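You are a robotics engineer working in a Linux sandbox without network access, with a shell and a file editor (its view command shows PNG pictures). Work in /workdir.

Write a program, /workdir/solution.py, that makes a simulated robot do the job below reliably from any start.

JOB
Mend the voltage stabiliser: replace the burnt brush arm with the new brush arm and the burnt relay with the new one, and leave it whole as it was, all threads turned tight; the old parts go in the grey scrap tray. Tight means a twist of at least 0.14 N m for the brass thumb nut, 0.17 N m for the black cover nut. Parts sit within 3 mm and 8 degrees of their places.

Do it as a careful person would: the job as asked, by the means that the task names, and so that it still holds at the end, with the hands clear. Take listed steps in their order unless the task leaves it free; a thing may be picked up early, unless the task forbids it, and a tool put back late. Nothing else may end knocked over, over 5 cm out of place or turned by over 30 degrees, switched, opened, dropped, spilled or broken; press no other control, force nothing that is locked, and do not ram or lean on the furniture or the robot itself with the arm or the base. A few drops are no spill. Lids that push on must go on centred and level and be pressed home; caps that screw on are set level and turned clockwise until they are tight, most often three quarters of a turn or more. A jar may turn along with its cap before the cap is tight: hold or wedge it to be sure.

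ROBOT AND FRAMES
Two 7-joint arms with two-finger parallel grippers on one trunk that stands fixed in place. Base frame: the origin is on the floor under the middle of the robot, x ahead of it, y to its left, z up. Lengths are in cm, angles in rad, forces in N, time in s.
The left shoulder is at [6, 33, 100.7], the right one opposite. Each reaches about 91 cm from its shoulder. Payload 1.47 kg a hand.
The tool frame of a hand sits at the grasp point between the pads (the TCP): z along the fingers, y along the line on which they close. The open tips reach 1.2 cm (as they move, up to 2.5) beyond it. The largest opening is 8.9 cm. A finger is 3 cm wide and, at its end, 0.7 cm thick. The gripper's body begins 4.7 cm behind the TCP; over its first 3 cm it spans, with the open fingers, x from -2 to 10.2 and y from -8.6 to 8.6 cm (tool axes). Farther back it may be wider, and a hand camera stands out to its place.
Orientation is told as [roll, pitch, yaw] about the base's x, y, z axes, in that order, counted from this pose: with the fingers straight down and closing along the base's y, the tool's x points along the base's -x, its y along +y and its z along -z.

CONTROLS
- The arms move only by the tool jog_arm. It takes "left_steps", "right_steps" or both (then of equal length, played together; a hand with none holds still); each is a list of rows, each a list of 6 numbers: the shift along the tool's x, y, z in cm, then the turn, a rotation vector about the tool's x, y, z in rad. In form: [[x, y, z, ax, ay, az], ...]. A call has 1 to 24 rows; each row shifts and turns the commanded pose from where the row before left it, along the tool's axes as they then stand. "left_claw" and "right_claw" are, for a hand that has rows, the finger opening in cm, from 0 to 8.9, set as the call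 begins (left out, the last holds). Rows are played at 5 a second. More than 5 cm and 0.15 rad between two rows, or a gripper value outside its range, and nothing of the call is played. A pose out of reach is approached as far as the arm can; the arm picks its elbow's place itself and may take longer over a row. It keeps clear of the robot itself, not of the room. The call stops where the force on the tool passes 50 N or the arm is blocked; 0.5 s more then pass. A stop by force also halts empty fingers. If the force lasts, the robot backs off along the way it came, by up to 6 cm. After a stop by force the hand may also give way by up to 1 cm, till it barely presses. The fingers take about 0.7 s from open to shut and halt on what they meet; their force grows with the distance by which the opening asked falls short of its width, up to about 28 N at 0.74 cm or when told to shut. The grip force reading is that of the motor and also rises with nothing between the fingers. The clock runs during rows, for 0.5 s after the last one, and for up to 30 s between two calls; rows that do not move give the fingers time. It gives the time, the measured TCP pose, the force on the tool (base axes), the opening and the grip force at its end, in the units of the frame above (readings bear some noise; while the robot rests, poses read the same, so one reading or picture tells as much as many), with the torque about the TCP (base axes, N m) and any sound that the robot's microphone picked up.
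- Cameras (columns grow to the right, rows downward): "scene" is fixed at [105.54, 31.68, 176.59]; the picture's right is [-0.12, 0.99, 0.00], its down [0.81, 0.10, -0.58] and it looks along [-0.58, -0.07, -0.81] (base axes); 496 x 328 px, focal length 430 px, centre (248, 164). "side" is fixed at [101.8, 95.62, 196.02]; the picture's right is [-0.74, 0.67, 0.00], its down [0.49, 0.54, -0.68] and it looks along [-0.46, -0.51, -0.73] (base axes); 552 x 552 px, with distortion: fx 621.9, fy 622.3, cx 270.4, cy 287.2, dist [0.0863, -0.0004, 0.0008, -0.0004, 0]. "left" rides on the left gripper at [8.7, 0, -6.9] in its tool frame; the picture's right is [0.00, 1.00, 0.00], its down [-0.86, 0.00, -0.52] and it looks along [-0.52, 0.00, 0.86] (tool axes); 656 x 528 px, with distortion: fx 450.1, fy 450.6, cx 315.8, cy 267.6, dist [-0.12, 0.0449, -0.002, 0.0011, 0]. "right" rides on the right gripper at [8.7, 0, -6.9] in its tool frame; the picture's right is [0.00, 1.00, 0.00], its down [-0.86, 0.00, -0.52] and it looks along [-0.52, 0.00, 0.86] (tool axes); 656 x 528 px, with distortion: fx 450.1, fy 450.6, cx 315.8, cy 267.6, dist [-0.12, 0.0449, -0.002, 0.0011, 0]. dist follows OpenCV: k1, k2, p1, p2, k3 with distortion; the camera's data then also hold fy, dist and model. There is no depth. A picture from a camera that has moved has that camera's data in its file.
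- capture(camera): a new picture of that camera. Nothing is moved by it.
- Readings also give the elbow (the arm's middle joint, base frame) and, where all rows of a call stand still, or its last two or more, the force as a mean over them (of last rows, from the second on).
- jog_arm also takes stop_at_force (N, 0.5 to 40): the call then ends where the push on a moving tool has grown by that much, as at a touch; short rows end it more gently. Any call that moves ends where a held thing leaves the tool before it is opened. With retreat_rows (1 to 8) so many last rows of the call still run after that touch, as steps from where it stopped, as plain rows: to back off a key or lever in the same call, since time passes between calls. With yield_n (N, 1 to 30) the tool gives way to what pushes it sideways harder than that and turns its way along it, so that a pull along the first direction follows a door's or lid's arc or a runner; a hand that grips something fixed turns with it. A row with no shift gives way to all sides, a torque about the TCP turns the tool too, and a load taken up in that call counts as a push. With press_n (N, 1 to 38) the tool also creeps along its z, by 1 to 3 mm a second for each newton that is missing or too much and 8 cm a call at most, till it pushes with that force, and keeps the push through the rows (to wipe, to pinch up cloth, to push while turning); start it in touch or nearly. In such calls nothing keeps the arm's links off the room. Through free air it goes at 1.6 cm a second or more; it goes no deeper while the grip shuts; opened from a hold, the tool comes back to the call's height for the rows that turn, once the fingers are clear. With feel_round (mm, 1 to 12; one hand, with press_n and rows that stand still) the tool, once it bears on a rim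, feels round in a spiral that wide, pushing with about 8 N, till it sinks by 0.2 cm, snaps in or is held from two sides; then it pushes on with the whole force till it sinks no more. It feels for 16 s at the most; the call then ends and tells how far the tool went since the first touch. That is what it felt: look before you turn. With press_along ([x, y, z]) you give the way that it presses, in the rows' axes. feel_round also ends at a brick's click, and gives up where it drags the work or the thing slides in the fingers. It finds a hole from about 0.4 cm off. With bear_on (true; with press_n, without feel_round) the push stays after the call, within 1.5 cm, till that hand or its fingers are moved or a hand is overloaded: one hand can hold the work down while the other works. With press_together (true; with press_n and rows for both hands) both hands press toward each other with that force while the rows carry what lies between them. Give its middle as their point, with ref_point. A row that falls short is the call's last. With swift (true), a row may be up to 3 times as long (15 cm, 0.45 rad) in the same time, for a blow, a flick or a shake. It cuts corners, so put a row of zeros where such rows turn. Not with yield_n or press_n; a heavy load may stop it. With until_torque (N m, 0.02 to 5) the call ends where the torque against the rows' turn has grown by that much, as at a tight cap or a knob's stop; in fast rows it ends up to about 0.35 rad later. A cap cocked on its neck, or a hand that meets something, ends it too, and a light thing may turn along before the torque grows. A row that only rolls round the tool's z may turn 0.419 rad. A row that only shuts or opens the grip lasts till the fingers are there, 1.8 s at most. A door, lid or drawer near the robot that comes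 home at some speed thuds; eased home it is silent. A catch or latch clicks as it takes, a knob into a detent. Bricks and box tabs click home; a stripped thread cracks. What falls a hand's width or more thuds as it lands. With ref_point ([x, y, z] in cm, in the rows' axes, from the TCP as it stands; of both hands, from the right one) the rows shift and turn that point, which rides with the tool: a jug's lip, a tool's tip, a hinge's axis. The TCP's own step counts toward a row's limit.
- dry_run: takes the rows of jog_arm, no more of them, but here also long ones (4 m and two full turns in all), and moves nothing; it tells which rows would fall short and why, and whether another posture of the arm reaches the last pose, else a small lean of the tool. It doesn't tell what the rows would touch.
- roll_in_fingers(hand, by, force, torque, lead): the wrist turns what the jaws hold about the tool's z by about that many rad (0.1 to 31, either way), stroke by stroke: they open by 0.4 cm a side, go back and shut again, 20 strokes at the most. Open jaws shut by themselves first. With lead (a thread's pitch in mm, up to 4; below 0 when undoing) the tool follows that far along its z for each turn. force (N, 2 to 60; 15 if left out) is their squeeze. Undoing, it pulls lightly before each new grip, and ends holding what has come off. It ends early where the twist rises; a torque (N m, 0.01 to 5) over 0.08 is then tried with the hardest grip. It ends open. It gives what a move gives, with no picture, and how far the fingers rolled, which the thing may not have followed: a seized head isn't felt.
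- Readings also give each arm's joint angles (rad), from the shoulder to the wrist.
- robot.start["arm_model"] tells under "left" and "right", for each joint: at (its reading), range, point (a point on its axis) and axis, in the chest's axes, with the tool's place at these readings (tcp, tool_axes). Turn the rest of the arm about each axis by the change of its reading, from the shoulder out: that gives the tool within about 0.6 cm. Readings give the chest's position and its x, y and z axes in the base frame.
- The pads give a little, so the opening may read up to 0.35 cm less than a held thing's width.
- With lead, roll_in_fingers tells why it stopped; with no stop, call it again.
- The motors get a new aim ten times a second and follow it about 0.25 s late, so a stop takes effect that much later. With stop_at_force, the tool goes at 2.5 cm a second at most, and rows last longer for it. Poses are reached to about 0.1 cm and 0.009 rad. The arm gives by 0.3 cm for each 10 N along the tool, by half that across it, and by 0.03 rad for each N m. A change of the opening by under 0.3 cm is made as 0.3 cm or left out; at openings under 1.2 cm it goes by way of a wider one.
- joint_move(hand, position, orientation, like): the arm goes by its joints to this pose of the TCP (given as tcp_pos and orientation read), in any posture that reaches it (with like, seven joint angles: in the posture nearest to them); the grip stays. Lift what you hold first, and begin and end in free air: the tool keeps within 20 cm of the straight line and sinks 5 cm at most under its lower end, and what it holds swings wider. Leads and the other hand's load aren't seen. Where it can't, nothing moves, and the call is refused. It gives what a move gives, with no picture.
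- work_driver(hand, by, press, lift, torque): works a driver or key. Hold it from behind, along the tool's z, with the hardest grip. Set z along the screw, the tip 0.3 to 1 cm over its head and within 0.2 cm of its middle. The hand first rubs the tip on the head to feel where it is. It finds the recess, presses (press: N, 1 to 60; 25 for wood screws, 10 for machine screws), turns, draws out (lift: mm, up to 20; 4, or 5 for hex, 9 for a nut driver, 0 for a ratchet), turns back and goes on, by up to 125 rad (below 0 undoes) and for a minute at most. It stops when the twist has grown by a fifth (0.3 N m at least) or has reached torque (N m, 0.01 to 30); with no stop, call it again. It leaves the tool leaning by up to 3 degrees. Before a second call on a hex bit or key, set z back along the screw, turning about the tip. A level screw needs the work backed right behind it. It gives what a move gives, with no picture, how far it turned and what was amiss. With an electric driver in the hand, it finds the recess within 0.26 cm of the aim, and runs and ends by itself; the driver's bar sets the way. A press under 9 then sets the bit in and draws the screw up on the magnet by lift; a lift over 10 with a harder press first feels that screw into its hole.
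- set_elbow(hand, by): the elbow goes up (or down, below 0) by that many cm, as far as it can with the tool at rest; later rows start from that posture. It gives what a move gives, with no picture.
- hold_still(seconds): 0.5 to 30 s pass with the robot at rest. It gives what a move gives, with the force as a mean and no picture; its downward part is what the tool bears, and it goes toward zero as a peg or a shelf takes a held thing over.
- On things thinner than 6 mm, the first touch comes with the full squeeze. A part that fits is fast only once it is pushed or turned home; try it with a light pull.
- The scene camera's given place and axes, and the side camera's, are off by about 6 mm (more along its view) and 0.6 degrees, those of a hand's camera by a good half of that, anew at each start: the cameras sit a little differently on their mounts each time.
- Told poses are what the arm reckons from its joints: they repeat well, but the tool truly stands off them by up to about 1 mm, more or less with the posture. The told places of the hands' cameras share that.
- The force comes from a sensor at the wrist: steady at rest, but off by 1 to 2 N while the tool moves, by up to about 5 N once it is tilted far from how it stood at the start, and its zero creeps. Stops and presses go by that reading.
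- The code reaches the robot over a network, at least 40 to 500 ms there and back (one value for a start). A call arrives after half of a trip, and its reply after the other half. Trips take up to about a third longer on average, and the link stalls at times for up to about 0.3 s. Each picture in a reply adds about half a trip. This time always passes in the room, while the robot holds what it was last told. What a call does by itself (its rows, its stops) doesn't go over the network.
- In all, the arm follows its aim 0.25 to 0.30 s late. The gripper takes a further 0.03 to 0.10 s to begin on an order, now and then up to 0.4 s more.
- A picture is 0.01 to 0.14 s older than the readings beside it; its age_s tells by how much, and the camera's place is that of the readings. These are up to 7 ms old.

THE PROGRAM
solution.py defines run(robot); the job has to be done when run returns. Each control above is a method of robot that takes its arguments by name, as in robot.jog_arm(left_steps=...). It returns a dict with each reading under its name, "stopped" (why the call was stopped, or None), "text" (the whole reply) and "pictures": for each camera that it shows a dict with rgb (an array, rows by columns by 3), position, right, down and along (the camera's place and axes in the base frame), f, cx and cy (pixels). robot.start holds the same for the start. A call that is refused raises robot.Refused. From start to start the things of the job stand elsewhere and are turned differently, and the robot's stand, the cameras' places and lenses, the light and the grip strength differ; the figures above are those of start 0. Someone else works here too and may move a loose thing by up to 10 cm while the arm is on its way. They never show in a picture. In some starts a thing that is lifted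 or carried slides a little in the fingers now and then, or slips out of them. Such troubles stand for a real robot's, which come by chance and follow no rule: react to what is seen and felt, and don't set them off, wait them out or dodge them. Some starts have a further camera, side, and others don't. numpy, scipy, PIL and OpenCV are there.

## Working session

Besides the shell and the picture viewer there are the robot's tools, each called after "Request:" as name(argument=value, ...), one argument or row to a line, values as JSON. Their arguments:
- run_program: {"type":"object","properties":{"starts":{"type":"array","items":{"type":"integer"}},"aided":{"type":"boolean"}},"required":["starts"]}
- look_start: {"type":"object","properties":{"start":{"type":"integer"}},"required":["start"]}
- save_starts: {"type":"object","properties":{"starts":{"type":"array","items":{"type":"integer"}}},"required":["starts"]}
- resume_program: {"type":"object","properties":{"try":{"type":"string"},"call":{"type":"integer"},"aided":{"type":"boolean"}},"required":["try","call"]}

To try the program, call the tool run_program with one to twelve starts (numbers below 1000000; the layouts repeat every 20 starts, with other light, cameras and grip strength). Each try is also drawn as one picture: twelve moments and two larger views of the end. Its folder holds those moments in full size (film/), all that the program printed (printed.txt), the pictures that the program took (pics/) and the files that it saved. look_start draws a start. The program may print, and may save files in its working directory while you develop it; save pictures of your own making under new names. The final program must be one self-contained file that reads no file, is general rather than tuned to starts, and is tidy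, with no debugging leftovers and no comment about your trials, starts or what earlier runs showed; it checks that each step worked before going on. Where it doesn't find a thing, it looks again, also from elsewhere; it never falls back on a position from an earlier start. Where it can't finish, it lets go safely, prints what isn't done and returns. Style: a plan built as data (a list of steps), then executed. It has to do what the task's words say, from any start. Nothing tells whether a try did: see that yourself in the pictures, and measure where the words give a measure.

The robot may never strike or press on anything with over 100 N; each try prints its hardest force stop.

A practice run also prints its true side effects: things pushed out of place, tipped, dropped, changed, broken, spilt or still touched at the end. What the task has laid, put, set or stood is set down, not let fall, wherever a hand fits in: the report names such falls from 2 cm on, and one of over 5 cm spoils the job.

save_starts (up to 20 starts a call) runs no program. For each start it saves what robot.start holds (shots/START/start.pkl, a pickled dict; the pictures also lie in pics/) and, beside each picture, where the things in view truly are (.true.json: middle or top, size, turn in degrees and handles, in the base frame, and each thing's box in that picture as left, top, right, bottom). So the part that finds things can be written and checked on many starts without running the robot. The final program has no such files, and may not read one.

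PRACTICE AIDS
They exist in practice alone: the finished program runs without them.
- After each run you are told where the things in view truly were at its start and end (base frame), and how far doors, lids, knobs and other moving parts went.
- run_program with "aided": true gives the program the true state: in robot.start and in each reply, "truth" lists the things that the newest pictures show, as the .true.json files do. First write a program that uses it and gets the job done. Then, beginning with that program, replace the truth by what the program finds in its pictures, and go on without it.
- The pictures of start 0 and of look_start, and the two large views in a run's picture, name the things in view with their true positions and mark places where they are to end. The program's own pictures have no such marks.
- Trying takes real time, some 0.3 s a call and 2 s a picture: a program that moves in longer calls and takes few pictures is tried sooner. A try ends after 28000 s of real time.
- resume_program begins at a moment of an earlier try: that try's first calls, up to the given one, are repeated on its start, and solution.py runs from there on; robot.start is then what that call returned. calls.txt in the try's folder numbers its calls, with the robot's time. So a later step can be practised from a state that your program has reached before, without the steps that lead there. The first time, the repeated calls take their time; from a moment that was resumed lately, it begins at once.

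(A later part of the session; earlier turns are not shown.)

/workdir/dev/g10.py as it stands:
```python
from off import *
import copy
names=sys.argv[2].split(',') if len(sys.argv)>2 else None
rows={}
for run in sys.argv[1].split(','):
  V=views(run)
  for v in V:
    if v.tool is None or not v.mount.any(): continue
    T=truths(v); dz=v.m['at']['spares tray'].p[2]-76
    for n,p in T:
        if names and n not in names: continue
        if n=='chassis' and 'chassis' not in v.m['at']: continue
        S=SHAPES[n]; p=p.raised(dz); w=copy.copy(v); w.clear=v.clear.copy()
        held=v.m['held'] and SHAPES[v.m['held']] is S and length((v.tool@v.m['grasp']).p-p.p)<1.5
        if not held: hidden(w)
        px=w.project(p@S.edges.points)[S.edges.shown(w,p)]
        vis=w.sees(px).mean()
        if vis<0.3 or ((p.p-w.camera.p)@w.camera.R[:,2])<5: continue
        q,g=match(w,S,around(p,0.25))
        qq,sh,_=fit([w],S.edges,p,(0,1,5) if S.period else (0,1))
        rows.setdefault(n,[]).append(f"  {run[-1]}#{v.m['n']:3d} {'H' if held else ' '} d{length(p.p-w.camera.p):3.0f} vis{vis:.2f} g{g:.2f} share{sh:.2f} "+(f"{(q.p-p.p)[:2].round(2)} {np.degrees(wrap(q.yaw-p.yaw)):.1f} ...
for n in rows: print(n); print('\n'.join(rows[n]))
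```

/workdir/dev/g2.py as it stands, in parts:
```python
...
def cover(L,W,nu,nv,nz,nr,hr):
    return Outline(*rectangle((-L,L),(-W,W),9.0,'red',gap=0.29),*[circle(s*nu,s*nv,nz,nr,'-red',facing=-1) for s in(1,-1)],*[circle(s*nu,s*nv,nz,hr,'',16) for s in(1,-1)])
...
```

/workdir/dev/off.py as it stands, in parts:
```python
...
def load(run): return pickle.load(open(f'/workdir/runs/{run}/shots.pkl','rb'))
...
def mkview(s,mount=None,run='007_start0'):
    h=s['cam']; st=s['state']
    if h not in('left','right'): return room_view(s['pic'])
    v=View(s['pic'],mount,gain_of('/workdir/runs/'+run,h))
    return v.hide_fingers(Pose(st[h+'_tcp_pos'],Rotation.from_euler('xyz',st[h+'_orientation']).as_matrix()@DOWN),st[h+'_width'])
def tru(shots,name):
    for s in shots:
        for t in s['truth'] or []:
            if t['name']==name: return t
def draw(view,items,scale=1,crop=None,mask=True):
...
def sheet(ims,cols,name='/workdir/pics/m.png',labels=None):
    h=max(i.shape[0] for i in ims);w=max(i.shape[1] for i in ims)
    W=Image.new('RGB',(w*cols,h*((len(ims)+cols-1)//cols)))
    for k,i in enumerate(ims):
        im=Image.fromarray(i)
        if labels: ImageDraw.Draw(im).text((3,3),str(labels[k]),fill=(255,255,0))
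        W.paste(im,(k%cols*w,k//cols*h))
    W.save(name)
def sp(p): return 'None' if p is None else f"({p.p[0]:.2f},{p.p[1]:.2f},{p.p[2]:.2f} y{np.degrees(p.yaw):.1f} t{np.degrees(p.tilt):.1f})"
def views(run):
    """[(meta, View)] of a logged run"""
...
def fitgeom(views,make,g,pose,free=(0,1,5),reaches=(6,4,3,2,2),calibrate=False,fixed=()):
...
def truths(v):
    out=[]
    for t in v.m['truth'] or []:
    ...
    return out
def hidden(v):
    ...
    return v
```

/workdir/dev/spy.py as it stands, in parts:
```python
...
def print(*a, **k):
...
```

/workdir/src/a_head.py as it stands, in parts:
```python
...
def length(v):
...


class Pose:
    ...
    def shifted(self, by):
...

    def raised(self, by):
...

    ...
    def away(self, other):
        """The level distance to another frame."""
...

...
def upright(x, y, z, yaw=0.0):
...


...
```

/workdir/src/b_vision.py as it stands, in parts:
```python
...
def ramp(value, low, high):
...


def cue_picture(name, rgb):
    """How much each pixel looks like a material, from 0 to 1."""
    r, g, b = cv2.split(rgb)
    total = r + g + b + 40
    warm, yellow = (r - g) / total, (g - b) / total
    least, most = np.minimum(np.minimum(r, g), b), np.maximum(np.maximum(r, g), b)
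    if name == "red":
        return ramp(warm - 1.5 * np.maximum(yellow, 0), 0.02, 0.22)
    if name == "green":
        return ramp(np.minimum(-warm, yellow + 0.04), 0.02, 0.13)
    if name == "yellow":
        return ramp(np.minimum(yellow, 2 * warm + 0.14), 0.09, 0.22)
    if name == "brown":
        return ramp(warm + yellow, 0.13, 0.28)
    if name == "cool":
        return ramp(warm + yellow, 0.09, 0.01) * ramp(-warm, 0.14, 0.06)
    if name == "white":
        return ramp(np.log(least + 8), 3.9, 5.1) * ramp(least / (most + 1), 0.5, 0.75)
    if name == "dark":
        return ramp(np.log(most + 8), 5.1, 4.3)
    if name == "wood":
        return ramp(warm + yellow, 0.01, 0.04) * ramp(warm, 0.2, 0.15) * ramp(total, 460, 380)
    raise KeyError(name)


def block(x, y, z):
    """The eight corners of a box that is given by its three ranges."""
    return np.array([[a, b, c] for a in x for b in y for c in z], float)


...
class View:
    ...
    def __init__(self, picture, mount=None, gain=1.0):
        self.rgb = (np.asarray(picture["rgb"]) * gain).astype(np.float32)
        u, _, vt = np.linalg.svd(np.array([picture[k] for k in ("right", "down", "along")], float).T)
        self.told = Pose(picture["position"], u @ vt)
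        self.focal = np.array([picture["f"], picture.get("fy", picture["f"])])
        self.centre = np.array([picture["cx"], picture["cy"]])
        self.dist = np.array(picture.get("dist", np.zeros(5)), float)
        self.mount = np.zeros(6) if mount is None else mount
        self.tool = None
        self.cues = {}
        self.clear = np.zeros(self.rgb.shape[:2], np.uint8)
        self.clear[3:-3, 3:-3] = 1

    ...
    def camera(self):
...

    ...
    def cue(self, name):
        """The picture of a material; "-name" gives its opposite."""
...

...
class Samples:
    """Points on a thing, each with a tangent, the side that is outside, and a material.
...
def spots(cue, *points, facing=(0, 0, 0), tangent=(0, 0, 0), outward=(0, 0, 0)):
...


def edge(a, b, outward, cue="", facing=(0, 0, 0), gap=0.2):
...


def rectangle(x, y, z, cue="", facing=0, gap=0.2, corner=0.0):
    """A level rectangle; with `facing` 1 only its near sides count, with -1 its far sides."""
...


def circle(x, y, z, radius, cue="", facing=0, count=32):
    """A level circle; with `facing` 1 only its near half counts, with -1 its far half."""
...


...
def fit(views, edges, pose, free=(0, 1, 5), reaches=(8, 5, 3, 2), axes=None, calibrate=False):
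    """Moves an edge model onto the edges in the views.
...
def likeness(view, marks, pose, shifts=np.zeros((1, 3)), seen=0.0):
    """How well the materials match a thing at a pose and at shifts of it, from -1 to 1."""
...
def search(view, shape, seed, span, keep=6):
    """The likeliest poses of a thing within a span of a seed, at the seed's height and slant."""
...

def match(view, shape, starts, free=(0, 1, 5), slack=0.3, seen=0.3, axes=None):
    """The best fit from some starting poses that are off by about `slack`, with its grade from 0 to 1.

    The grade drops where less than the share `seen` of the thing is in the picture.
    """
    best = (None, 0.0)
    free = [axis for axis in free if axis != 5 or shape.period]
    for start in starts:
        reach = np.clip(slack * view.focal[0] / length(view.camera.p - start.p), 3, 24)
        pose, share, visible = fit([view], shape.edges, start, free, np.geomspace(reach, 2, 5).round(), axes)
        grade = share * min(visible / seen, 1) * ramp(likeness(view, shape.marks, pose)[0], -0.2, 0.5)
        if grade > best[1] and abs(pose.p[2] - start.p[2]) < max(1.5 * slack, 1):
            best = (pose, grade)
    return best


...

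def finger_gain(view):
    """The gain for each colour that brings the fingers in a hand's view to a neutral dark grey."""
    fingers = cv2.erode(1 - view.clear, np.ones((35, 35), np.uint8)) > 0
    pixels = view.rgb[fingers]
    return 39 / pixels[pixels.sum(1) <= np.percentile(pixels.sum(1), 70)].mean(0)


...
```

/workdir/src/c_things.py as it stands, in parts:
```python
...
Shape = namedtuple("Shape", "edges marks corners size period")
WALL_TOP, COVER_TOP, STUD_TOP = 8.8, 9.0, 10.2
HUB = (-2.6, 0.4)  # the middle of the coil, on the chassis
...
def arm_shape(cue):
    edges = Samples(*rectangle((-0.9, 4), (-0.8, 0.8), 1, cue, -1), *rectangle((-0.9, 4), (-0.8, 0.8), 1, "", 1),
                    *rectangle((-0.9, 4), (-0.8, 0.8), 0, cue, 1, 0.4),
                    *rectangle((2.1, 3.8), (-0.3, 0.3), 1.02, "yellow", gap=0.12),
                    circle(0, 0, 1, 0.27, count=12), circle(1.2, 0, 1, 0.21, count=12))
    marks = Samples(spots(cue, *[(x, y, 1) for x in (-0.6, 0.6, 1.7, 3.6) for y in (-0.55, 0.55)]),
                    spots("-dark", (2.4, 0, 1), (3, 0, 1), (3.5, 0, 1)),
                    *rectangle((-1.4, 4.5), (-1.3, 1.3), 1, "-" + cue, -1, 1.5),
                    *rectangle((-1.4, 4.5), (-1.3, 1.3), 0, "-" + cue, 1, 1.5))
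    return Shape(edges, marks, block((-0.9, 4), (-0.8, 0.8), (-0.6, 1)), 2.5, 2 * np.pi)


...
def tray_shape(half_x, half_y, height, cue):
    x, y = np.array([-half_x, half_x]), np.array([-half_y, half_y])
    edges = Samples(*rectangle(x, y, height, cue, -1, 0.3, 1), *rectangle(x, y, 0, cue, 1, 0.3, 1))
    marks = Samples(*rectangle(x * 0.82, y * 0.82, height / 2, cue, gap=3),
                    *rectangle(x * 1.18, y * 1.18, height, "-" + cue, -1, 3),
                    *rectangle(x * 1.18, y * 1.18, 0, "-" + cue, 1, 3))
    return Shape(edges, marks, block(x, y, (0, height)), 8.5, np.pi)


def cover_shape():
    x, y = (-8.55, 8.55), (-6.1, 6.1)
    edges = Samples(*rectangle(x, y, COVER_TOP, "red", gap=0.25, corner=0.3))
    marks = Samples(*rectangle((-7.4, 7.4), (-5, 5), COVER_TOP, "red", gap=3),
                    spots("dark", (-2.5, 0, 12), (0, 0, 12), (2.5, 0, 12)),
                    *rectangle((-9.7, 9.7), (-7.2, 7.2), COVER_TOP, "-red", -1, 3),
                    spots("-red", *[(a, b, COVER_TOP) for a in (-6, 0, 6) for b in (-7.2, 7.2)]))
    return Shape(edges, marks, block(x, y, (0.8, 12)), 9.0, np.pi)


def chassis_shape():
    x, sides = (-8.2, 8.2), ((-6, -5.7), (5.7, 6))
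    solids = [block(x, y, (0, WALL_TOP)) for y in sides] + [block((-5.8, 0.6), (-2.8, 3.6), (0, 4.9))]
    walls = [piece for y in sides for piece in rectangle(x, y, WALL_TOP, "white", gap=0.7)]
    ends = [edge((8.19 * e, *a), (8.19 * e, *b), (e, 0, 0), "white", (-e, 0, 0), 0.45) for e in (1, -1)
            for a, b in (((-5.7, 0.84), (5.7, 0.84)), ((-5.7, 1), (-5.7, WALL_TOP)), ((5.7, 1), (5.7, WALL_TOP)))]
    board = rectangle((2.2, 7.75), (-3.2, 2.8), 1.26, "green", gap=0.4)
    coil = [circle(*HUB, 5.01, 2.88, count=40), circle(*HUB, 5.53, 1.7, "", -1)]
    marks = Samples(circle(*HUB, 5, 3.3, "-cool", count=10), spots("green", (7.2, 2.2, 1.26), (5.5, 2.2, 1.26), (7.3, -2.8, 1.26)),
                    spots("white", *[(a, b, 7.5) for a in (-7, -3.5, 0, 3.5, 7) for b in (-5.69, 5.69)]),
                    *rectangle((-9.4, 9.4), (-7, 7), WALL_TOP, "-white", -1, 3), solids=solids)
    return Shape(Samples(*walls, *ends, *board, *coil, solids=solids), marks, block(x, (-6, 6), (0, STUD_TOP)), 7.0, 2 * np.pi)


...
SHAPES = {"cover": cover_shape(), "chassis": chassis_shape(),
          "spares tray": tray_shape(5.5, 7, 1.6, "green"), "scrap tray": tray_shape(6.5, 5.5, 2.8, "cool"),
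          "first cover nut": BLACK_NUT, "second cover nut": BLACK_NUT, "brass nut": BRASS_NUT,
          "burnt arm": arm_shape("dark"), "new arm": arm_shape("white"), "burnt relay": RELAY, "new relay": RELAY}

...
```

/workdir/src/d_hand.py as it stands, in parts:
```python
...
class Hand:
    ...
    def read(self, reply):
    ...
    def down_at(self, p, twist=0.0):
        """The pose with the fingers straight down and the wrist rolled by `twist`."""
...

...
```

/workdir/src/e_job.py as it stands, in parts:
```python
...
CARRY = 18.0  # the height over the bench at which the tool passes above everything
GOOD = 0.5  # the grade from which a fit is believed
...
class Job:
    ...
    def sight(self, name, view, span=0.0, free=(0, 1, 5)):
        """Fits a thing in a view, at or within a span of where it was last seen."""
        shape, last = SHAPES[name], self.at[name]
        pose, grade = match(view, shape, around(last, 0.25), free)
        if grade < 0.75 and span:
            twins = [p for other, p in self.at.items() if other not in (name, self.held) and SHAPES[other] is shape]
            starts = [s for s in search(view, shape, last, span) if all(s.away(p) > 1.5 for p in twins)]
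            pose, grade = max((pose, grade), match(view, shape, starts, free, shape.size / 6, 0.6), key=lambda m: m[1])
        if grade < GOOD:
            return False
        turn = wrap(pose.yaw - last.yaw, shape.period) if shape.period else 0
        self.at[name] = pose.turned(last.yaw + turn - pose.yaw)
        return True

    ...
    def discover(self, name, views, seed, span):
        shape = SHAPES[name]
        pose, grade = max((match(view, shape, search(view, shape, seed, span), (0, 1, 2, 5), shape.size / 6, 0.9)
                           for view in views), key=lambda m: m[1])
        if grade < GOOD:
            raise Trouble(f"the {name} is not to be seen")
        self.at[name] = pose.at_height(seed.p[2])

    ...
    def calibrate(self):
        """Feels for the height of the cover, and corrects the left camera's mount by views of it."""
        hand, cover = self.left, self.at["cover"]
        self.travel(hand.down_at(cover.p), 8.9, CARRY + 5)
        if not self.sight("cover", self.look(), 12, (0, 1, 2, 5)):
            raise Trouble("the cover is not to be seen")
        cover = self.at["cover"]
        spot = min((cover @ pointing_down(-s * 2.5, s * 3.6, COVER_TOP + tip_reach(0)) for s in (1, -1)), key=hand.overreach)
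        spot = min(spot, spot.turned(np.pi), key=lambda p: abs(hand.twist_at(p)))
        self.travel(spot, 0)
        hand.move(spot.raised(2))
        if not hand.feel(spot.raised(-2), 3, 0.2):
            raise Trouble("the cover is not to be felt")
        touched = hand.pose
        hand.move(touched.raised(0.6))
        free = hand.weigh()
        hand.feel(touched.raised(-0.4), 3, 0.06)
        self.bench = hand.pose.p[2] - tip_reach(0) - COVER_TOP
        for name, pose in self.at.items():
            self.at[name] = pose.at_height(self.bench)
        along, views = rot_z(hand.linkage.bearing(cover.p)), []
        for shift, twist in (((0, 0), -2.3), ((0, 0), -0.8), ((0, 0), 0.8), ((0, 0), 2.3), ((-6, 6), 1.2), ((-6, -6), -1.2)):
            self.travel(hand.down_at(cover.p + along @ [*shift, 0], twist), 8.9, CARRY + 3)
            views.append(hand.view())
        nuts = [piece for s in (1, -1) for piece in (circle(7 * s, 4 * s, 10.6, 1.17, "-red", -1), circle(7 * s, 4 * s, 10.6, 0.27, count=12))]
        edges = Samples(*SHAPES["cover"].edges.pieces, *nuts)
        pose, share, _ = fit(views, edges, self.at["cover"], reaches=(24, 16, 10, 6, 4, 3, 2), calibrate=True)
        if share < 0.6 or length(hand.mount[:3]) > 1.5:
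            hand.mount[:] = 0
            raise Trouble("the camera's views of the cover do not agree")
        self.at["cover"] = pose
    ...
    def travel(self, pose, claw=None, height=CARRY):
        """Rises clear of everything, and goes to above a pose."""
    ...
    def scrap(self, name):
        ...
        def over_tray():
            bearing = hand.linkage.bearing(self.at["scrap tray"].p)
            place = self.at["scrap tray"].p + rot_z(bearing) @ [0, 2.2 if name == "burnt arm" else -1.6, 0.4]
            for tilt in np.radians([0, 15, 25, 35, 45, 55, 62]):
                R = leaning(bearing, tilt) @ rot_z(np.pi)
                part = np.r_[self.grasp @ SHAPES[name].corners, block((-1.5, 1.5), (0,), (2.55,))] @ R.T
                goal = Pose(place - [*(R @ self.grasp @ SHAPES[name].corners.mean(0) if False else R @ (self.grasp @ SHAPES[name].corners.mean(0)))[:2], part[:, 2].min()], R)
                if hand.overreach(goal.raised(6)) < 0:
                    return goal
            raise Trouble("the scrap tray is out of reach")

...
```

```bash
cd /workdir; python - <<'E'
p='src/b_vision.py'; s=open(p).read()
old=s[s.index('def cue_picture'):s.index('def block')]
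new='''def cue_picture(name, rgb):
    """How much each pixel looks like a material, from 0 to 1."""
    r, g, b = cv2.split(rgb)
    total = r + g + b
    warm, yellow = (r - g) / (total + 40), (g - b) / (total + 40)
    if name == "red":
        return ramp(warm - 1.5 * np.maximum(yellow, 0), 0.02, 0.2)
    if name == "green":
        return ramp(np.minimum(-warm, yellow + 0.05), 0.03, 0.12)
    if name == "yellow":
        return ramp(np.minimum(yellow, 2 * warm + 0.16), 0.08, 0.16)
    if name == "brown":
        return ramp(warm + yellow, 0.11, 0.19)
    if name == "cool":
        return ramp(warm + yellow, 0.06, 0.0) * ramp(-warm, 0.1, 0.05)
    if name == "white":
        return ramp(total, 180, 360) * ramp(np.abs(warm), 0.06, 0.03) * ramp(np.abs(yellow - 0.015), 0.06, 0.035)
    if name == "soot":
        return ramp(yellow, 0.04, 0.018) * ramp(warm, -0.005, 0.02) * ramp(warm, 0.14, 0.09) * ramp(total, 600, 350)
    if name == "wood":
        return ramp(warm + yellow, 0.02, 0.05) * ramp(warm, 0.2, 0.15) * ramp(total, 420, 340)
    raise KeyError(name)


'''
s=s.replace(old,new)
s=s.replace('self.rgb = (np.asarray(picture["rgb"]) * gain).astype(np.float32)','self.rgb = np.minimum(np.asarray(picture["rgb"]) * gain, 255.0 * np.min(gain)).astype(np.float32)')
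s=s.replace('ramp(likeness(view, shape.marks, pose)[0], -0.2, 0.5)','ramp(likeness(view, shape.marks, pose)[0], -0.6, 0.2)')
open(p,'w').write(s)
p='src/c_things.py'; s=open(p).read()
s=s.replace('spots("-dark", (2.4, 0, 1)','spots("yellow", (2.4, 0, 1)').replace('arm_shape("dark")','arm_shape("soot")').replace('spots("dark", (-2.5','spots("cool", (-2.5').replace('circle(*HUB, 5, 3.3, "-cool", count=10)','circle(*HUB, 5, 3.3, "brown", count=10)')
open(p,'w').write(s)
E
cd dev; python g10.py 009_start3,009_start0 "chassis,new arm,burnt arm,burnt relay,new relay,brass nut,first cover nut,cover,scrap tray,spares tray" | awk '/^[a-z]/{print;next} {g=$0; sub(/.* g/,"",g)} {n++} /g0\.[0-6]/{print}' | cut -c1-150; cat g4.py
```

```text
new arm
  0# 36   d 27 vis1.00 g0.56 share0.89 [ 0.03 -0.13] 0.1 {-white: (1.0, 12), white: (1.0, 8), yellow: (0.06, 3)}
new relay
  3#251   d 17 vis0.98 g0.66 share0.66 [-0.03 -0.11] -0.7 {-brown: (1.0, 11), brown: (0.51, 18)}
spares tray
  3#249   d 27 vis1.00 g0.67 share0.67 [-0.02 -0.1 ] -0.5 {-green: (1.0, 18), green: (1.0, 12)}
  3#251   d 17 vis0.75 g0.56 share0.56 [-0.11 -0.03] -0.5 {-green: (1.0, 11), green: (0.78, 9)}
scrap tray
cover
first cover nut
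chassis
  3#154   d 27 vis0.85 g0.04 share0.16 [-0.15  0.33] 0.2 {-white: (0.99, 8), brown: (0.9, 10), green: (0.0, 3), white: (0.0, 9)}
  3#156   d 25 vis0.75 g0.05 share0.23 [-0.15  0.29] 0.2 {-white: (0.98, 10), brown: (0.9, 10), green: (0.0, 3), white: (0.0, 8)}
  3#160   d 22 vis0.66 g0.08 share0.20 [ 0.12 -0.28] -0.0 {-white: (0.96, 6), brown: (0.9, 10), green: (None, 0), white: (0.0, 8)}
  3#268   d 20 vis0.57 g0.67 share0.67 [-0.08 -0.11] 0.0 {-white: (1.0, 6), brown: (0.25, 4), green: (0.87, 3), white: (0.98, 8)}
  3#271   d 20 vis0.55 g0.58 share0.67 [-0.05 -0.1 ] 0.0 {-white: (1.0, 6), brown: (0.25, 4), green: (0.89, 3), white: (0.9, 6)}
  3#275   d 36 vis0.46 g0.31 share0.65 [-0.12 -0.09] 0.4 {-white: (0.0, 2), brown: (0.82, 6), green: (0.34, 3), white: (1.0, 4)}
  3#289   d 27 vis0.92 g0.64 share0.65 [-0.04 -0.07] 0.1 {-white: (0.99, 8), brown: (0.9, 10), green: (0.33, 3), white: (1.0, 7)}
  3#291   d 22 vis0.69 g0.55 share0.64 [-0.05 -0.08] 0.1 {-white: (0.88, 5), brown: (0.86, 7), green: (0.3, 3), white: (1.0, 4)}
  3#300   d 21 vis0.61 g0.60 share0.65 [-0.01 -0.07] 0.1 {-white: (0.92, 4), brown: (1.0, 6), green: (0.31, 3), white: (1.0, 4)}
  0#153   d 27 vis0.83 g0.01 share0.08 [-0.23 -0.02] -0.2 {-white: (1.0, 8), brown: (0.8, 10), green: (0.0, 3), white: (0.0, 8)}
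  0#155   d 25 vis0.72 g0.01 share0.11 [-0.33  0.17] -0.2 {-white: (0.89, 9), brown: (0.78, 9), green: (0.0, 3), white: (0.0, 7)}
  0#163   d 22 vis0.64 g0.01 share0.10 [-0.03  0.2 ] -0.2 {-white: (0.83, 6), brown: (0.71, 7), green: (0.0, 3), white: (0.0, 8)}
  0#172   d 30 vis0.93 g0.69 share0.69 [ 0.03 -0.18] -0.2 {-white: (0.69, 13), brown: (0.63, 10), green: (0.72, 3), white: (1.0, 10)}
brass nut
  3#291 H d 14 vis0.75 g0.67 share0.67 [-0.01 -0.17] 0.0 {-brown: (0.75, 4), brown: (1.0, 10)}
burnt arm
  3#168   d 25 vis1.00 g0.56 share0.56 [-0.04 -0.13] 0.1 {-soot: (0.96, 12), soot: (0.5, 8), yellow: (1.0, 3)}
  3#170   d 22 vis1.00 g0.65 share0.65 [-0.02 -0.12] 0.1 {-soot: (0.95, 12), soot: (0.5, 8), yellow: (1.0, 3)}
  3#172   d 17 vis1.00 g0.60 share0.60 [ 0.02 -0.14] 0.2 {-soot: (0.92, 12), soot: (0.46, 8), yellow: (1.0, 3)}
  0#172   d 25 vis1.00 g0.56 share0.56 [ 0.05 -0.14] -0.3 {-soot: (0.88, 12), soot: (0.39, 8), yellow: (1.0, 3)}
burnt relay
  3#168   d 28 vis1.00 g0.50 share0.65 [-0.07 -0.12] -0.4 {-brown: (1.0, 12), brown: (0.42, 18)}
  3#172   d 17 vis1.00 g0.64 share0.64 [-0.06 -0.1 ] 0.1 {-brown: (1.0, 12), brown: (0.77, 15)}
  3#228   d 22 vis0.72 g0.52 share0.68 [-0.13 -0.12] -0.3 {-brown: (0.83, 7), brown: (0.45, 12)}
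  3#236   d 20 vis0.44 g0.41 share0.56 [-0.    0.15] 0.1 {-brown: (1.0, 6), brown: (0.18, 6)}
  3#261   d 17 vis1.00 g0.64 share0.70 [-0.09 -0.11] 0.4 {-brown: (0.75, 12), brown: (0.73, 18)}
  3#268   d 16 vis1.00 g0.55 share0.55 [-0.08 -0.11] 0.2 {-brown: (0.75, 12), brown: (0.76, 18)}
  3#271   d 15 vis1.00 g0.62 share0.59 [0.05 0.33] 0.6 {-brown: (0.75, 12), brown: (0.75, 18)}
  3#275   d 38 vis0.33 g0.33 share0.57 [-0.21 -0.44] 0.1 {-brown: (0.75, 7), brown: (0.15, 5)}
from off import *
ims=[]
for s in (0,4,21,42,68,97):
    A=load(f'007_start{s}'); V=[mkview(a) for a in A[:6]]
    for name,tn,vs in (('cover','red steel cover',(0,1,2)),('spares tray','green spares tray',(0,1,2)),('scrap tray','grey scrap tray',(0,2,3)),('new relay','new relay',(0,4,5)),('new arm','new brush arm',(0,4,5))):
        t=tru(A,tn); out=[]; t0=time.time(); sh=SHAPES[name]
        for k in vs:
            big=sh.size>5
            seed=upright(55,5,76) if big else upright(t['centre'][0]+3,t['centre'][1]-4,77.7 if 'relay' in name else 77.4)
            p,g=match(V[k],sh,search(V[k],sh,seed,55 if big else 12),(0,1,2,5),sh.size/6,0.8)
            c=p@sh.corners.mean(0) if p else None
            out.append('None' if p is None else f"{g:.2f} e{np.hypot(*(c[:2]-t['centre'][:2])):.1f} z{p.p[2]-seed.p[2]:.1f} y{np.degrees(wrap(p.yaw-np.radians(t['yaw']),sh.period)):.0f}")
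        print(s,name,out,round(time.time()-t0,1))
    ims+=[(np.dstack([V[k].cue('wood')]*3)*255).astype(np.uint8)[::2,::2] for k in(0,1)]
sheet(ims,4)
```

```bash
cd /workdir/dev; cat > g12.py <<'E'
from off import *
V=views('009_start3'); N={v.m['n']:v for v in V}
def tr(cue):
  def f(a,b,h,c,d,zb,ai,bi):
    return Samples(*rectangle((-a,a),(-b,b),h,cue,-1,.2999,1),*rectangle((-c,c),(-d,d),zb,cue,1,.2999,1),*rectangle((-ai,ai),(-bi,bi),h,'',0,.2999,1))
  return f
ims=[]
for name,cue,g,ks in(('spares tray','green',dict(a=5.5,b=7,h=1.6,c=5.4,d=6.9,zb=0.1,ai=5.2,bi=6.7),(35,37,39,249,251,255)),('scrap tray','cool',dict(a=6.5,b=5.5,h=2.8,c=6.3,d=5.3,zb=.1,ai=6.2,bi=5.2),(240,2,35,37,39))):
    vs=[hidden(N[k]) for k in ks]; p=[p for n,p in truths(N[ks[0]]) if n==name][0].raised(-.12)
    g,q,e=fitgeom([v for v in vs if v.mount.any()],tr(cue),g,p,fixed=('h','zb')); print(g,sp(q),sp(p),e)
    ims+=[draw(v,[(tr(cue)(**g),q)],1.2,360,False) for v in vs[:3:1]]
sheet(ims,3)
E
python g12.py
```

```text
{'a': 5.499, 'b': 6.998, 'h': 1.6, 'c': 5.401, 'd': 6.9, 'zb': 0.1, 'ai': 5.202, 'bi': 6.703} (54.09,-2.23,75.88 y-72.5 t0.0) (54.10,-2.10,75.88 y-72.0 t0.0) 0.6497172945337878
{'a': 6.474, 'b': 5.496, 'h': 2.8, 'c': 6.323, 'd': 5.576, 'zb': 0.1, 'ai': 6.214, 'bi': 5.291} (59.40,-19.58,75.88 y-70.3 t0.0) (59.50,-19.50,75.88 y-70.0 t0.0) 0.23164984910073833
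```

View /workdir/pics/m.png

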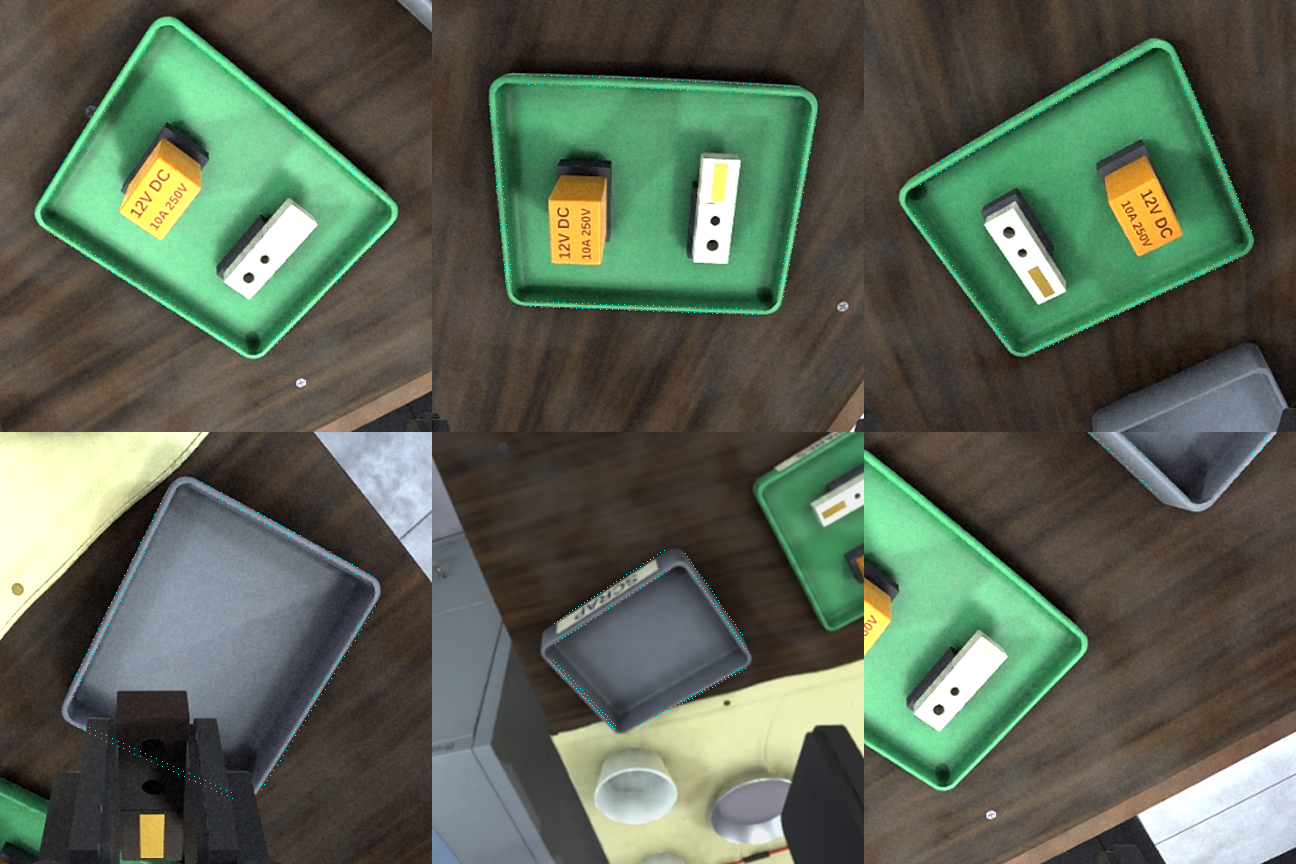

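```bash
cd /workdir; python - <<'E'
p='src/c_things.py'; s=open(p).read()
s=s.replace('''edges = Samples(*rectangle(x, y, height, cue, -1, 0.3, 1), *rectangle(x, y, 0, cue, 1, 0.3, 1))''','''edges = Samples(*rectangle(x, y, height, cue, -1, 0.3, 1), *rectangle(x, y, 0.1, "", 1, 0.6, 1),
                    *rectangle(x + [0.3, -0.3], y + [0.3, -0.3], height, "", 1, 0.6, 1))''')
open(p,'w').write(s)
E
cd dev; cat > g4.py <<'E'
from off import *
ims=[]
def test(tag,V,T):
    for name,tn in (('cover','red steel cover'),('spares tray','green spares tray'),('scrap tray','grey scrap tray')):
        t=T(tn); out=[]; t0=time.time(); sh=SHAPES[name]
        for v in V:
            seed=upright(55,10,76)
            p,g=match(v,sh,search(v,sh,seed,55),(0,1,2,5),sh.size/6,0.9)
            c=p@sh.corners.mean(0) if p else None
            out.append('-' if p is None else f"{g:.2f} e{np.hypot(*(c[:2]-t['centre'][:2])):.1f} z{p.p[2]-seed.p[2]:.1f}")
        print(tag,name[:6],' | '.join(out),round(time.time()-t0,1))
for s in (0,1,2,3):
    V=views(f'009_start{s}')[:5]; test(s,V,lambda n:[t for v in V for t in v.m['truth'] if t['name']==n][0])
    ims+=[(np.dstack([V[k].cue('wood')]*3)*255).astype(np.uint8)[::2,::2] for k in(0,2,4)]
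for s in (4,21,42,68,97):
    A=load(f'007_start{s}'); V=[mkview(a,None,f'007_start{s}') for a in A[:4]]; test(s,V,lambda n:tru(A,n))
sheet(ims,4)
E
python g4.py
```

```text
0 cover 0.04 e58.8 z-0.3 | 0.31 e5.5 z-2.2 | 0.89 e0.6 z-0.6 | 0.32 e3.7 z1.0 | 0.63 e2.7 z1.7 1.6
0 spares 0.94 e0.8 z-1.0 | - | 0.03 e8.5 z0.0 | 0.92 e0.5 z-0.7 | 0.83 e0.2 z1.0 1.7
0 scrap  0.86 e0.6 z-0.7 | 0.22 e82.0 z-0.9 | 0.35 e46.3 z-0.4 | 0.46 e0.6 z-1.2 | 0.76 e0.4 z1.3 1.8
1 cover 0.09 e71.6 z-0.4 | 0.65 e0.7 z0.4 | 0.93 e0.5 z0.3 | 0.44 e1.1 z-0.5 | 0.89 e0.3 z-0.6 1.6
1 spares 0.49 e0.9 z-0.5 | 0.11 e0.5 z0.5 | 0.05 e5.2 z0.3 | 0.92 e0.5 z0.3 | 0.80 e1.3 z-0.1 1.7
1 scrap  0.82 e0.4 z-0.3 | 0.19 e71.3 z-0.3 | 0.10 e51.2 z-0.6 | 0.55 e0.4 z0.2 | 0.45 e52.3 z-1.0 1.7
2 cover 0.08 e3.5 z-0.2 | 0.16 e49.4 z-1.8 | 0.16 e33.2 z-0.2 | 0.93 e0.2 z0.0 | 0.93 e1.5 z0.6 1.4
2 spares 0.92 e0.3 z-0.4 | 0.66 e82.7 z-1.8 | 0.33 e83.5 z-0.3 | 0.77 e0.1 z-0.1 | 0.93 e1.8 z-0.2 1.5
2 scrap  0.77 e0.2 z-0.6 | 0.26 e72.8 z-0.0 | 0.38 e85.0 z-1.8 | 0.20 e35.8 z-0.7 | 0.77 e1.8 z-0.2 1.5
3 cover - | 0.38 e3.8 z-0.8 | 0.67 e0.1 z-0.7 | 0.52 e2.8 z1.4 | 0.32 e5.7 z0.0 1.6
3 spares 0.91 e0.3 z-0.3 | 0.06 e25.1 z0.1 | 0.06 e23.8 z0.0 | 0.99 e0.1 z-0.9 | 0.82 e0.8 z-0.4 1.8
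3 scrap  0.73 e0.4 z-0.2 | 0.36 e71.8 z0.7 | 0.21 e92.0 z0.1 | 0.50 e53.2 z-0.9 | 0.85 e1.1 z0.6 1.8
4 cover 0.25 e7.0 z0.1 | 0.90 e0.5 z0.9 | 0.99 e0.1 z-0.3 | 0.03 e50.4 z-0.2 1.1
4 spares 0.85 e0.4 z0.0 | 0.39 e3.7 z-1.9 | 0.84 e0.4 z-1.0 | 0.57 e1.3 z-0.0 1.3
4 scrap  0.75 e0.4 z0.1 | 0.37 e33.6 z-0.6 | 0.77 e0.5 z-0.9 | 0.84 e0.3 z-0.0 1.3
21 cover 0.02 e85.0 z-2.2 | 0.65 e0.5 z-0.0 | 0.61 e0.7 z0.5 | 0.04 e57.5 z0.0 1.3
21 spares 0.88 e0.3 z-0.9 | 0.88 e0.6 z-0.3 | 0.72 e0.4 z-0.4 | 0.39 e0.5 z-0.4 1.6
21 scrap  0.77 e0.4 z-0.6 | 0.76 e1.4 z0.7 | 0.76 e0.2 z-0.9 | 0.80 e0.5 z-0.4 1.5
42 cover 0.31 e4.6 z-0.7 | 0.57 e0.9 z-0.2 | 0.92 e1.9 z1.5 | 0.05 e54.9 z0.7 1.1
42 spares 0.92 e0.2 z0.2 | 0.23 e10.5 z-1.5 | 0.75 e1.4 z0.7 | 0.44 e0.2 z0.1 1.2
42 scrap  0.73 e0.2 z0.3 | 0.28 e42.9 z-1.9 | 0.76 e1.6 z1.2 | 0.90 e0.1 z0.1 1.3
68 cover 0.36 e1.1 z-0.2 | 0.94 e0.2 z-0.2 | 0.93 e0.5 z-0.3 | 0.06 e48.0 z-0.7 1.2
68 spares 0.91 e0.1 z-0.5 | 0.05 e12.2 z0.4 | 0.80 e0.7 z-0.7 | 0.32 e0.7 z-1.1 1.3
68 scrap  0.85 e0.5 z0.4 | 0.17 e48.2 z-1.1 | 0.82 e2.0 z-0.3 | 0.96 e0.1 z-0.5 1.4
97 cover 0.29 e4.2 z0.5 | 0.84 e0.6 z0.2 | 0.70 e1.0 z0.5 | 0.08 e44.1 z-0.2 1.4
97 spares 0.85 e0.1 z-0.7 | 0.50 e0.8 z-0.0 | 0.91 e0.5 z-1.3 | 0.49 e2.0 z0.8 1.6
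97 scrap  0.74 e0.2 z-0.5 | 0.19 e67.2 z-0.8 | 0.63 e1.7 z-0.2 | 0.86 e0.0 z-0.5 1.6
```

View /workdir/pics/m.png

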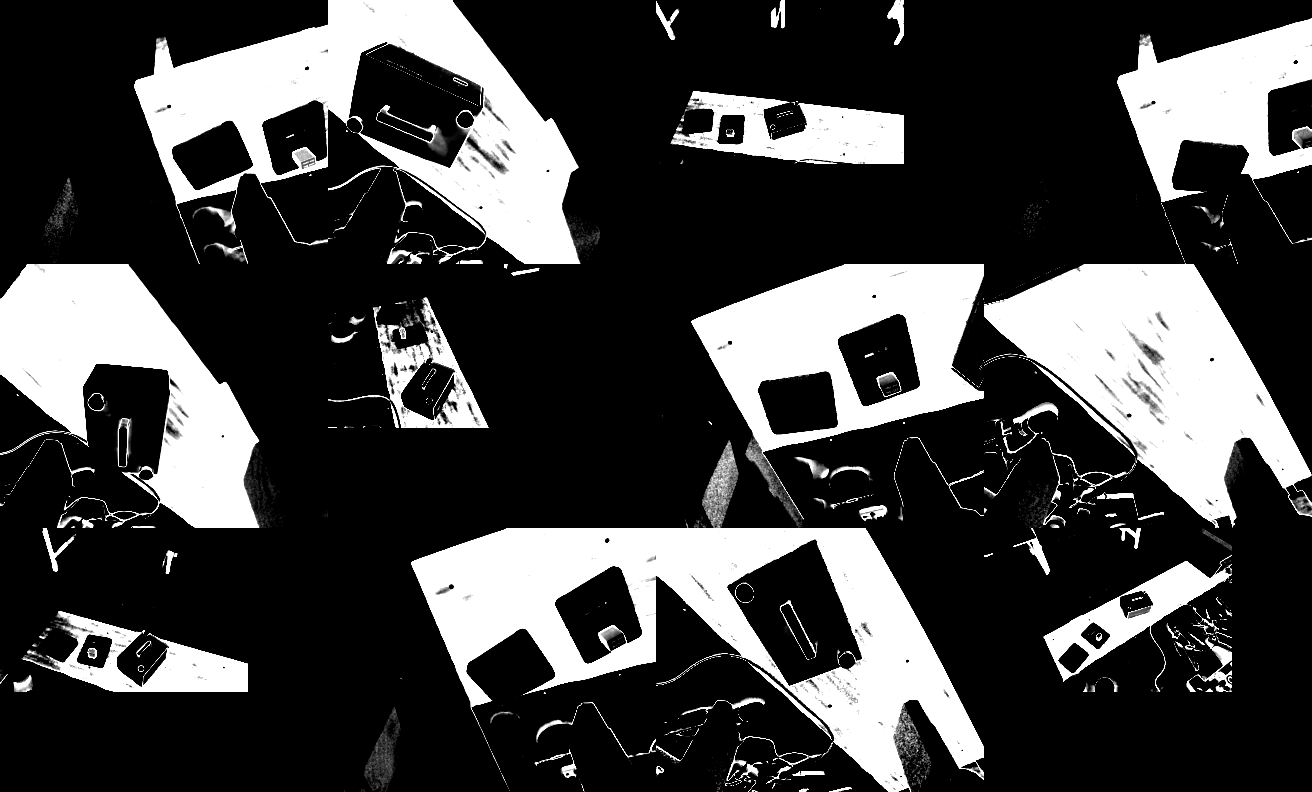

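```bash
cd /workdir; python - <<'E'
p='src/c_things.py'; s=open(p).read()
old=s[s.index('def cover_shape'):s.index('def chassis_shape')]
new='''def cover_shape():
    x, y = (-8.55, 8.55), (-6.1, 6.1)
    skirts = [edge((8.55 * e, *a), (8.55 * e, *b), out, "red", (e, 0, 0), 0.6) for e in (1, -1)
              for a, b, out in (((-6.1, 0.8), (6.1, 0.8), (0, 0, -1)), ((-6.1, 1), (-6.1, 8.5), (0, -1, 0)),
                                ((6.1, 1), (6.1, 8.5), (0, 1, 0)))]
    edges = Samples(*rectangle(x, y, COVER_TOP, "red", -1, 0.3, 0.3), *rectangle(x, y, COVER_TOP, "", 1, 0.4, 0.3), *skirts)
    marks = Samples(*rectangle((-7.4, 7.4), (-5, 5), COVER_TOP, "red", gap=3),
                    *[spots("red", (8.55 * e, -5, 2), (8.55 * e, 5, 2), facing=(e, 0, 0)) for e in (1, -1)],
                    spots("cool", (-2.5, 0, 12), (0, 0, 12), (2.5, 0, 12)),
                    *rectangle((-9.7, 9.7), (-7.2, 7.2), COVER_TOP, "-red", -1, 3),
                    spots("-red", *[(a, b, COVER_TOP) for a in (-6, 0, 6) for b in (-7.2, 7.2)]))
    return Shape(edges, marks, block(x, y, (0.8, 12)), 7.0, np.pi)


'''
s=s.replace(old,new); open(p,'w').write(s)
p='src/b_vision.py'; s=open(p).read()
old=s[s.index('def match'):s.index('def finger_gain')]
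new='''def match(view, shape, starts, free=(0, 1, 5), slack=0.3, seen=0.3, axes=None, alike=(-0.6, 0.2)):
    """The best fit from some starting poses that are off by about `slack`, with its grade from 0 to 1.

    The grade drops where less than the share `seen` of the thing is in the picture, and over the
    range `alike` of its likeness.
    """
    best = (None, 0.0)
    free = [axis for axis in free if axis != 5 or shape.period]
    for start in starts:
        reach = np.clip(slack * view.focal[0] / length(view.camera.p - start.p), 3, 24)
        pose, share, visible = fit([view], shape.edges, start, free, np.geomspace(reach, 2, 5).round(), axes)
        grade = share * min(visible / seen, 1) * ramp(likeness(view, shape.marks, pose)[0], *alike)
        if grade > best[1] and abs(pose.p[2] - start.p[2]) < max(1.5 * slack, 1):
            best = (pose, grade)
    return best


def around(pose, by):
    """A pose and four others beside it."""
    return [pose.shifted([x, y, 0]) for x, y in ((0, 0), (by, 0), (-by, 0), (0, by), (0, -by))]


def spot(view, shape, seed, span, free=(0, 1, 5), avoid=()):
    """The best fit of a thing anywhere within a span of a seed, away from the poses to avoid."""
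    starts = [start for start in search(view, shape, seed, span) if all(start.away(p) > 1.5 for p in avoid)]
    pose, _ = match(view, shape, starts, free, shape.size / 6, 0.7, alike=(-0.2, 0.5))
    starts = around(pose, shape.size / 12) if pose else []
    return match(view, shape, starts, free, shape.size / 12, 0.7, alike=(-0.2, 0.5))


'''
s=s.replace(old,new); open(p,'w').write(s)
p='src/e_job.py'; s=open(p).read()
old=s[s.index('        if grade < 0.75 and span:'):s.index('        if grade < GOOD:\n            return False')]
new='''        if grade < 0.7 and span:
            twins = [p for other, p in self.at.items() if other not in (name, self.held) and SHAPES[other] is shape]
            elsewhere, rival = spot(view, shape, last, span, free, twins)
            if rival > grade + 0.1:
                pose, grade = elsewhere, rival
'''
s=s.replace(old,new)
s=s.replace('''max((match(view, shape, search(view, shape, seed, span), (0, 1, 2, 5), shape.size / 6, 0.9)
                           for view in views), key=lambda m: m[1])''','''max((spot(view, shape, seed, span, (0, 1, 2, 5)) for view in views), key=lambda m: m[1])''')
s=s.replace("spot = min((cover @","probe = min((cover @").replace("spot = min(spot, spot.turned","probe = min(probe, probe.turned").replace("self.travel(spot, 0)","self.travel(probe, 0)").replace("spot.raised","probe.raised")
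s=s.replace('''        for shift, twist in (((0, 0), -2.3), ((0, 0), -0.8), ((0, 0), 0.8), ((0, 0), 2.3), ((-6, 6), 1.2), ((-6, -6), -1.2)):
            self.travel(hand.down_at(cover.p + along @ [*shift, 0], twist), 8.9, CARRY + 3)''','''        for shift, twist, height in (((0, 0), -2.3, -2), ((0, 0), -0.8, 5), ((0, 0), 0.8, -2), ((0, 0), 2.3, 5),
                                     ((-6, 6), 1.2, 0), ((-6, -6), -1.2, 0)):
            self.travel(hand.down_at(cover.p + along @ [*shift, 0], twist), 8.9, CARRY + height)''')
s=s.replace("place - [*(R @ self.grasp @ SHAPES[name].corners.mean(0) if False else R @ (self.grasp @ SHAPES[name].corners.mean(0)))[:2], part[:, 2].min()]","place - [*part[:8, :2].mean(0), part[:, 2].min()]")
open(p,'w').write(s)
E
cd dev; sed -i 's/p,g=match(v,sh,search(v,sh,seed,55),(0,1,2,5),sh.size\/6,0.9)/p,g=spot(v,sh,seed,55,(0,1,2,5))/' g4.py; python g4.py | cut -c1-130;  python g10.py 009_start3,009_start0 cover | cut -c1-140
```

```text
0 cover 0.05 e24.2 z-0.2 | 0.58 e0.5 z-0.8 | 0.88 e0.6 z-0.6 | 0.66 e0.6 z-0.8 | 0.74 e0.4 z1.4 2.7
0 spares 0.95 e0.8 z-1.0 | - | - | 0.92 e0.5 z-0.7 | 0.84 e0.2 z1.0 1.8
0 scrap  0.86 e0.6 z-0.7 | 0.29 e81.7 z-0.8 | 0.30 e38.1 z-0.2 | 0.68 e0.5 z-1.2 | 0.76 e0.4 z1.3 1.9
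1 cover 0.08 e34.6 z-0.4 | 0.76 e0.7 z0.4 | 0.93 e0.6 z0.3 | 0.30 e7.6 z1.7 | 0.90 e0.3 z-0.6 2.7
1 spares 0.63 e0.9 z-0.5 | 0.15 e0.8 z0.3 | 0.06 e5.2 z0.3 | 0.92 e0.5 z0.3 | 0.80 e0.6 z-0.2 1.9
1 scrap  0.87 e0.4 z-0.3 | 0.26 e71.5 z-0.3 | 0.11 e51.4 z-0.9 | 0.82 e0.4 z0.1 | 0.34 e26.9 z-1.1 1.9
2 cover 0.11 e7.2 z-0.6 | 0.13 e47.6 z-0.1 | 0.13 e33.7 z0.3 | 0.94 e0.2 z0.0 | 0.94 e1.6 z0.5 2.2
2 spares 0.92 e0.3 z-0.4 | 0.85 e82.7 z-1.8 | 0.21 e84.0 z-0.1 | 0.77 e0.1 z-0.1 | 0.93 e1.8 z-0.2 1.7
2 scrap  0.77 e0.2 z-0.6 | 0.34 e72.8 z-0.1 | 0.47 e85.6 z-2.3 | 0.22 e58.7 z-0.1 | 0.64 e1.8 z-0.2 1.6
3 cover - | 0.68 e0.1 z-0.8 | 0.93 e0.2 z-0.8 | 0.89 e0.2 z-0.8 | 0.19 e12.3 z0.0 2.8
3 spares 0.91 e0.3 z-0.3 | 0.08 e25.4 z0.0 | 0.08 e23.8 z0.0 | 0.99 e0.1 z-0.9 | 0.79 e0.8 z-0.4 2.0
3 scrap  0.73 e0.4 z-0.2 | 0.51 e71.3 z-0.2 | 0.19 e92.8 z0.3 | 0.66 e53.7 z-0.8 | 0.85 e1.1 z0.6 2.0
4 cover 0.31 e1.6 z1.1 | 0.61 e0.5 z0.9 | 0.99 e0.1 z-0.3 | - 1.9
4 spares 0.85 e0.4 z0.0 | 0.42 e4.2 z-1.1 | 0.83 e0.4 z-1.0 | 0.83 e0.5 z0.0 1.4
4 scrap  0.75 e0.4 z0.1 | 0.31 e33.7 z-0.5 | 0.77 e0.5 z-0.9 | 0.84 e0.3 z-0.0 1.4
21 cover 0.00 e84.1 z-0.3 | 0.95 e0.5 z0.0 | 0.94 e0.6 z-0.6 | 0.03 e69.9 z0.5 2.5
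21 spares 0.92 e0.3 z-0.9 | 0.86 e0.6 z-0.3 | 0.72 e0.4 z-0.7 | 0.69 e0.6 z-0.5 1.8
21 scrap  0.73 e0.3 z-0.6 | 0.93 e1.4 z0.7 | 0.76 e0.3 z-1.1 | 0.80 e0.5 z-0.4 1.9
42 cover 0.38 e1.7 z-1.1 | 0.71 e0.5 z-0.2 | 0.94 e1.9 z1.5 | 0.04 e52.3 z0.1 1.9
42 spares 0.92 e0.2 z0.2 | 0.30 e10.5 z-1.6 | 0.81 e1.7 z0.7 | 0.70 e0.9 z0.1 1.4
42 scrap  0.73 e0.2 z0.3 | 0.32 e43.0 z-2.0 | 0.77 e1.6 z1.2 | 0.90 e0.1 z0.1 1.4
68 cover 0.34 e0.7 z-1.1 | 0.96 e0.2 z-0.2 | 0.89 e0.5 z-0.4 | - 2.0
68 spares 0.91 e0.1 z-0.5 | 0.06 e11.8 z0.7 | 0.82 e0.7 z-0.8 | 0.56 e1.0 z-1.6 1.5
68 scrap  0.75 e0.9 z1.0 | 0.23 e48.2 z-1.1 | 0.84 e2.3 z0.1 | 0.99 e0.1 z-0.5 1.5
97 cover 0.50 e0.4 z-0.3 | 0.81 e0.5 z-0.0 | 0.46 e1.0 z0.4 | 0.00 e52.6 z0.0 2.6
97 spares 0.85 e0.1 z-0.7 | 0.54 e0.8 z0.0 | 0.90 e0.5 z-1.3 | 0.59 e2.0 z0.8 1.9
97 scrap  0.74 e0.2 z-0.5 | 0.19 e55.4 z-0.4 | 0.42 e1.2 z0.3 | 0.89 e0.0 z-0.5 1.8
cover
  3# 42   d 27 vis0.50 g0.79 share0.79 [-0.08 -0.05] 0.1 {-red: (1.0, 9), cool: (1.0, 3), red: (1.0, 7)}
  3# 44   d 24 vis0.39 g0.75 share0.75 [-0.08 -0.04] 0.1 {-red: (1.0, 7), cool: (1.0, 2), red: (1.0, 5)}
  3# 98   d 28 vis0.65 g0.97 share0.97 [-0.01 -0.06] 0.0 {-red: (0.99, 10), cool: (1.0, 3), red: (0.83, 13)}
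  3#100   d 26 vis0.50 g0.94 share0.92 [-0.01 -0.03] -0.0 {-red: (1.0, 6), cool: (1.0, 3), red: (0.75, 8)}
  3#154   d 27 vis0.83 g0.84 share0.84 [-0.06 -0.05] 0.1 {-red: (0.99, 12), cool: (1.0, 3), red: (0.94, 14)}
  3#156   d 25 vis0.81 g0.92 share0.92 [-0.05 -0.09] 0.1 {-red: (1.0, 14), cool: (1.0, 3), red: (0.84, 12)}
  3#160   d 22 vis0.73 g0.95 share0.95 [-0.06 -0.12] 0.1 {-red: (1.0, 10), cool: (1.0, 3), red: (0.75, 12)}
  3#275   d 34 vis0.45 g0.81 share0.75 [-0.   -0.13] -0.5 {-red: (0.99, 3), cool: (None, 0), red: (0.91, 7)}
  0# 38   d 43 vis0.37 g0.92 share0.92 [ 0.03 -0.23] -0.1 {-red: (1.0, 3), cool: (None, 0), red: (0.96, 7)}
  0# 43   d 29 vis0.65 g0.89 share0.89 [-0.03 -0.18] -0.2 {-red: (1.0, 11), cool: (1.0, 1), red: (0.86, 10)}
  0# 45   d 26 vis0.49 g0.98 share0.98 [-0.06 -0.15] -0.2 {-red: (1.0, 9), cool: (1.0, 1), red: (0.99, 7)}
  0# 97   d 27 vis0.48 g0.95 share0.95 [ 0.02 -0.16] -0.1 {-red: (0.99, 11), cool: (1.0, 3), red: (0.69, 7)}
  0# 99   d 24 vis0.40 g0.78 share0.78 [ 0.01 -0.15] -0.1 {-red: (1.0, 9), cool: (1.0, 2), red: (0.55, 5)}
  0#153   d 27 vis0.82 g0.90 share0.90 [ 0.03 -0.21] -0.2 {-red: (1.0, 12), cool: (1.0, 3), red: (1.0, 14)}
  0#155   d 25 vis0.80 g0.75 share0.76 [ 0.02 -0.18] -0.2 {-red: (1.0, 12), cool: (1.0, 3), red: (1.0, 10)}
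  0#163   d 22 vis0.71 g0.91 share0.91 [ 0.02 -0.09] -0.2 {-red: (1.0, 10), cool: (1.0, 3), red: (0.9, 10)}
```

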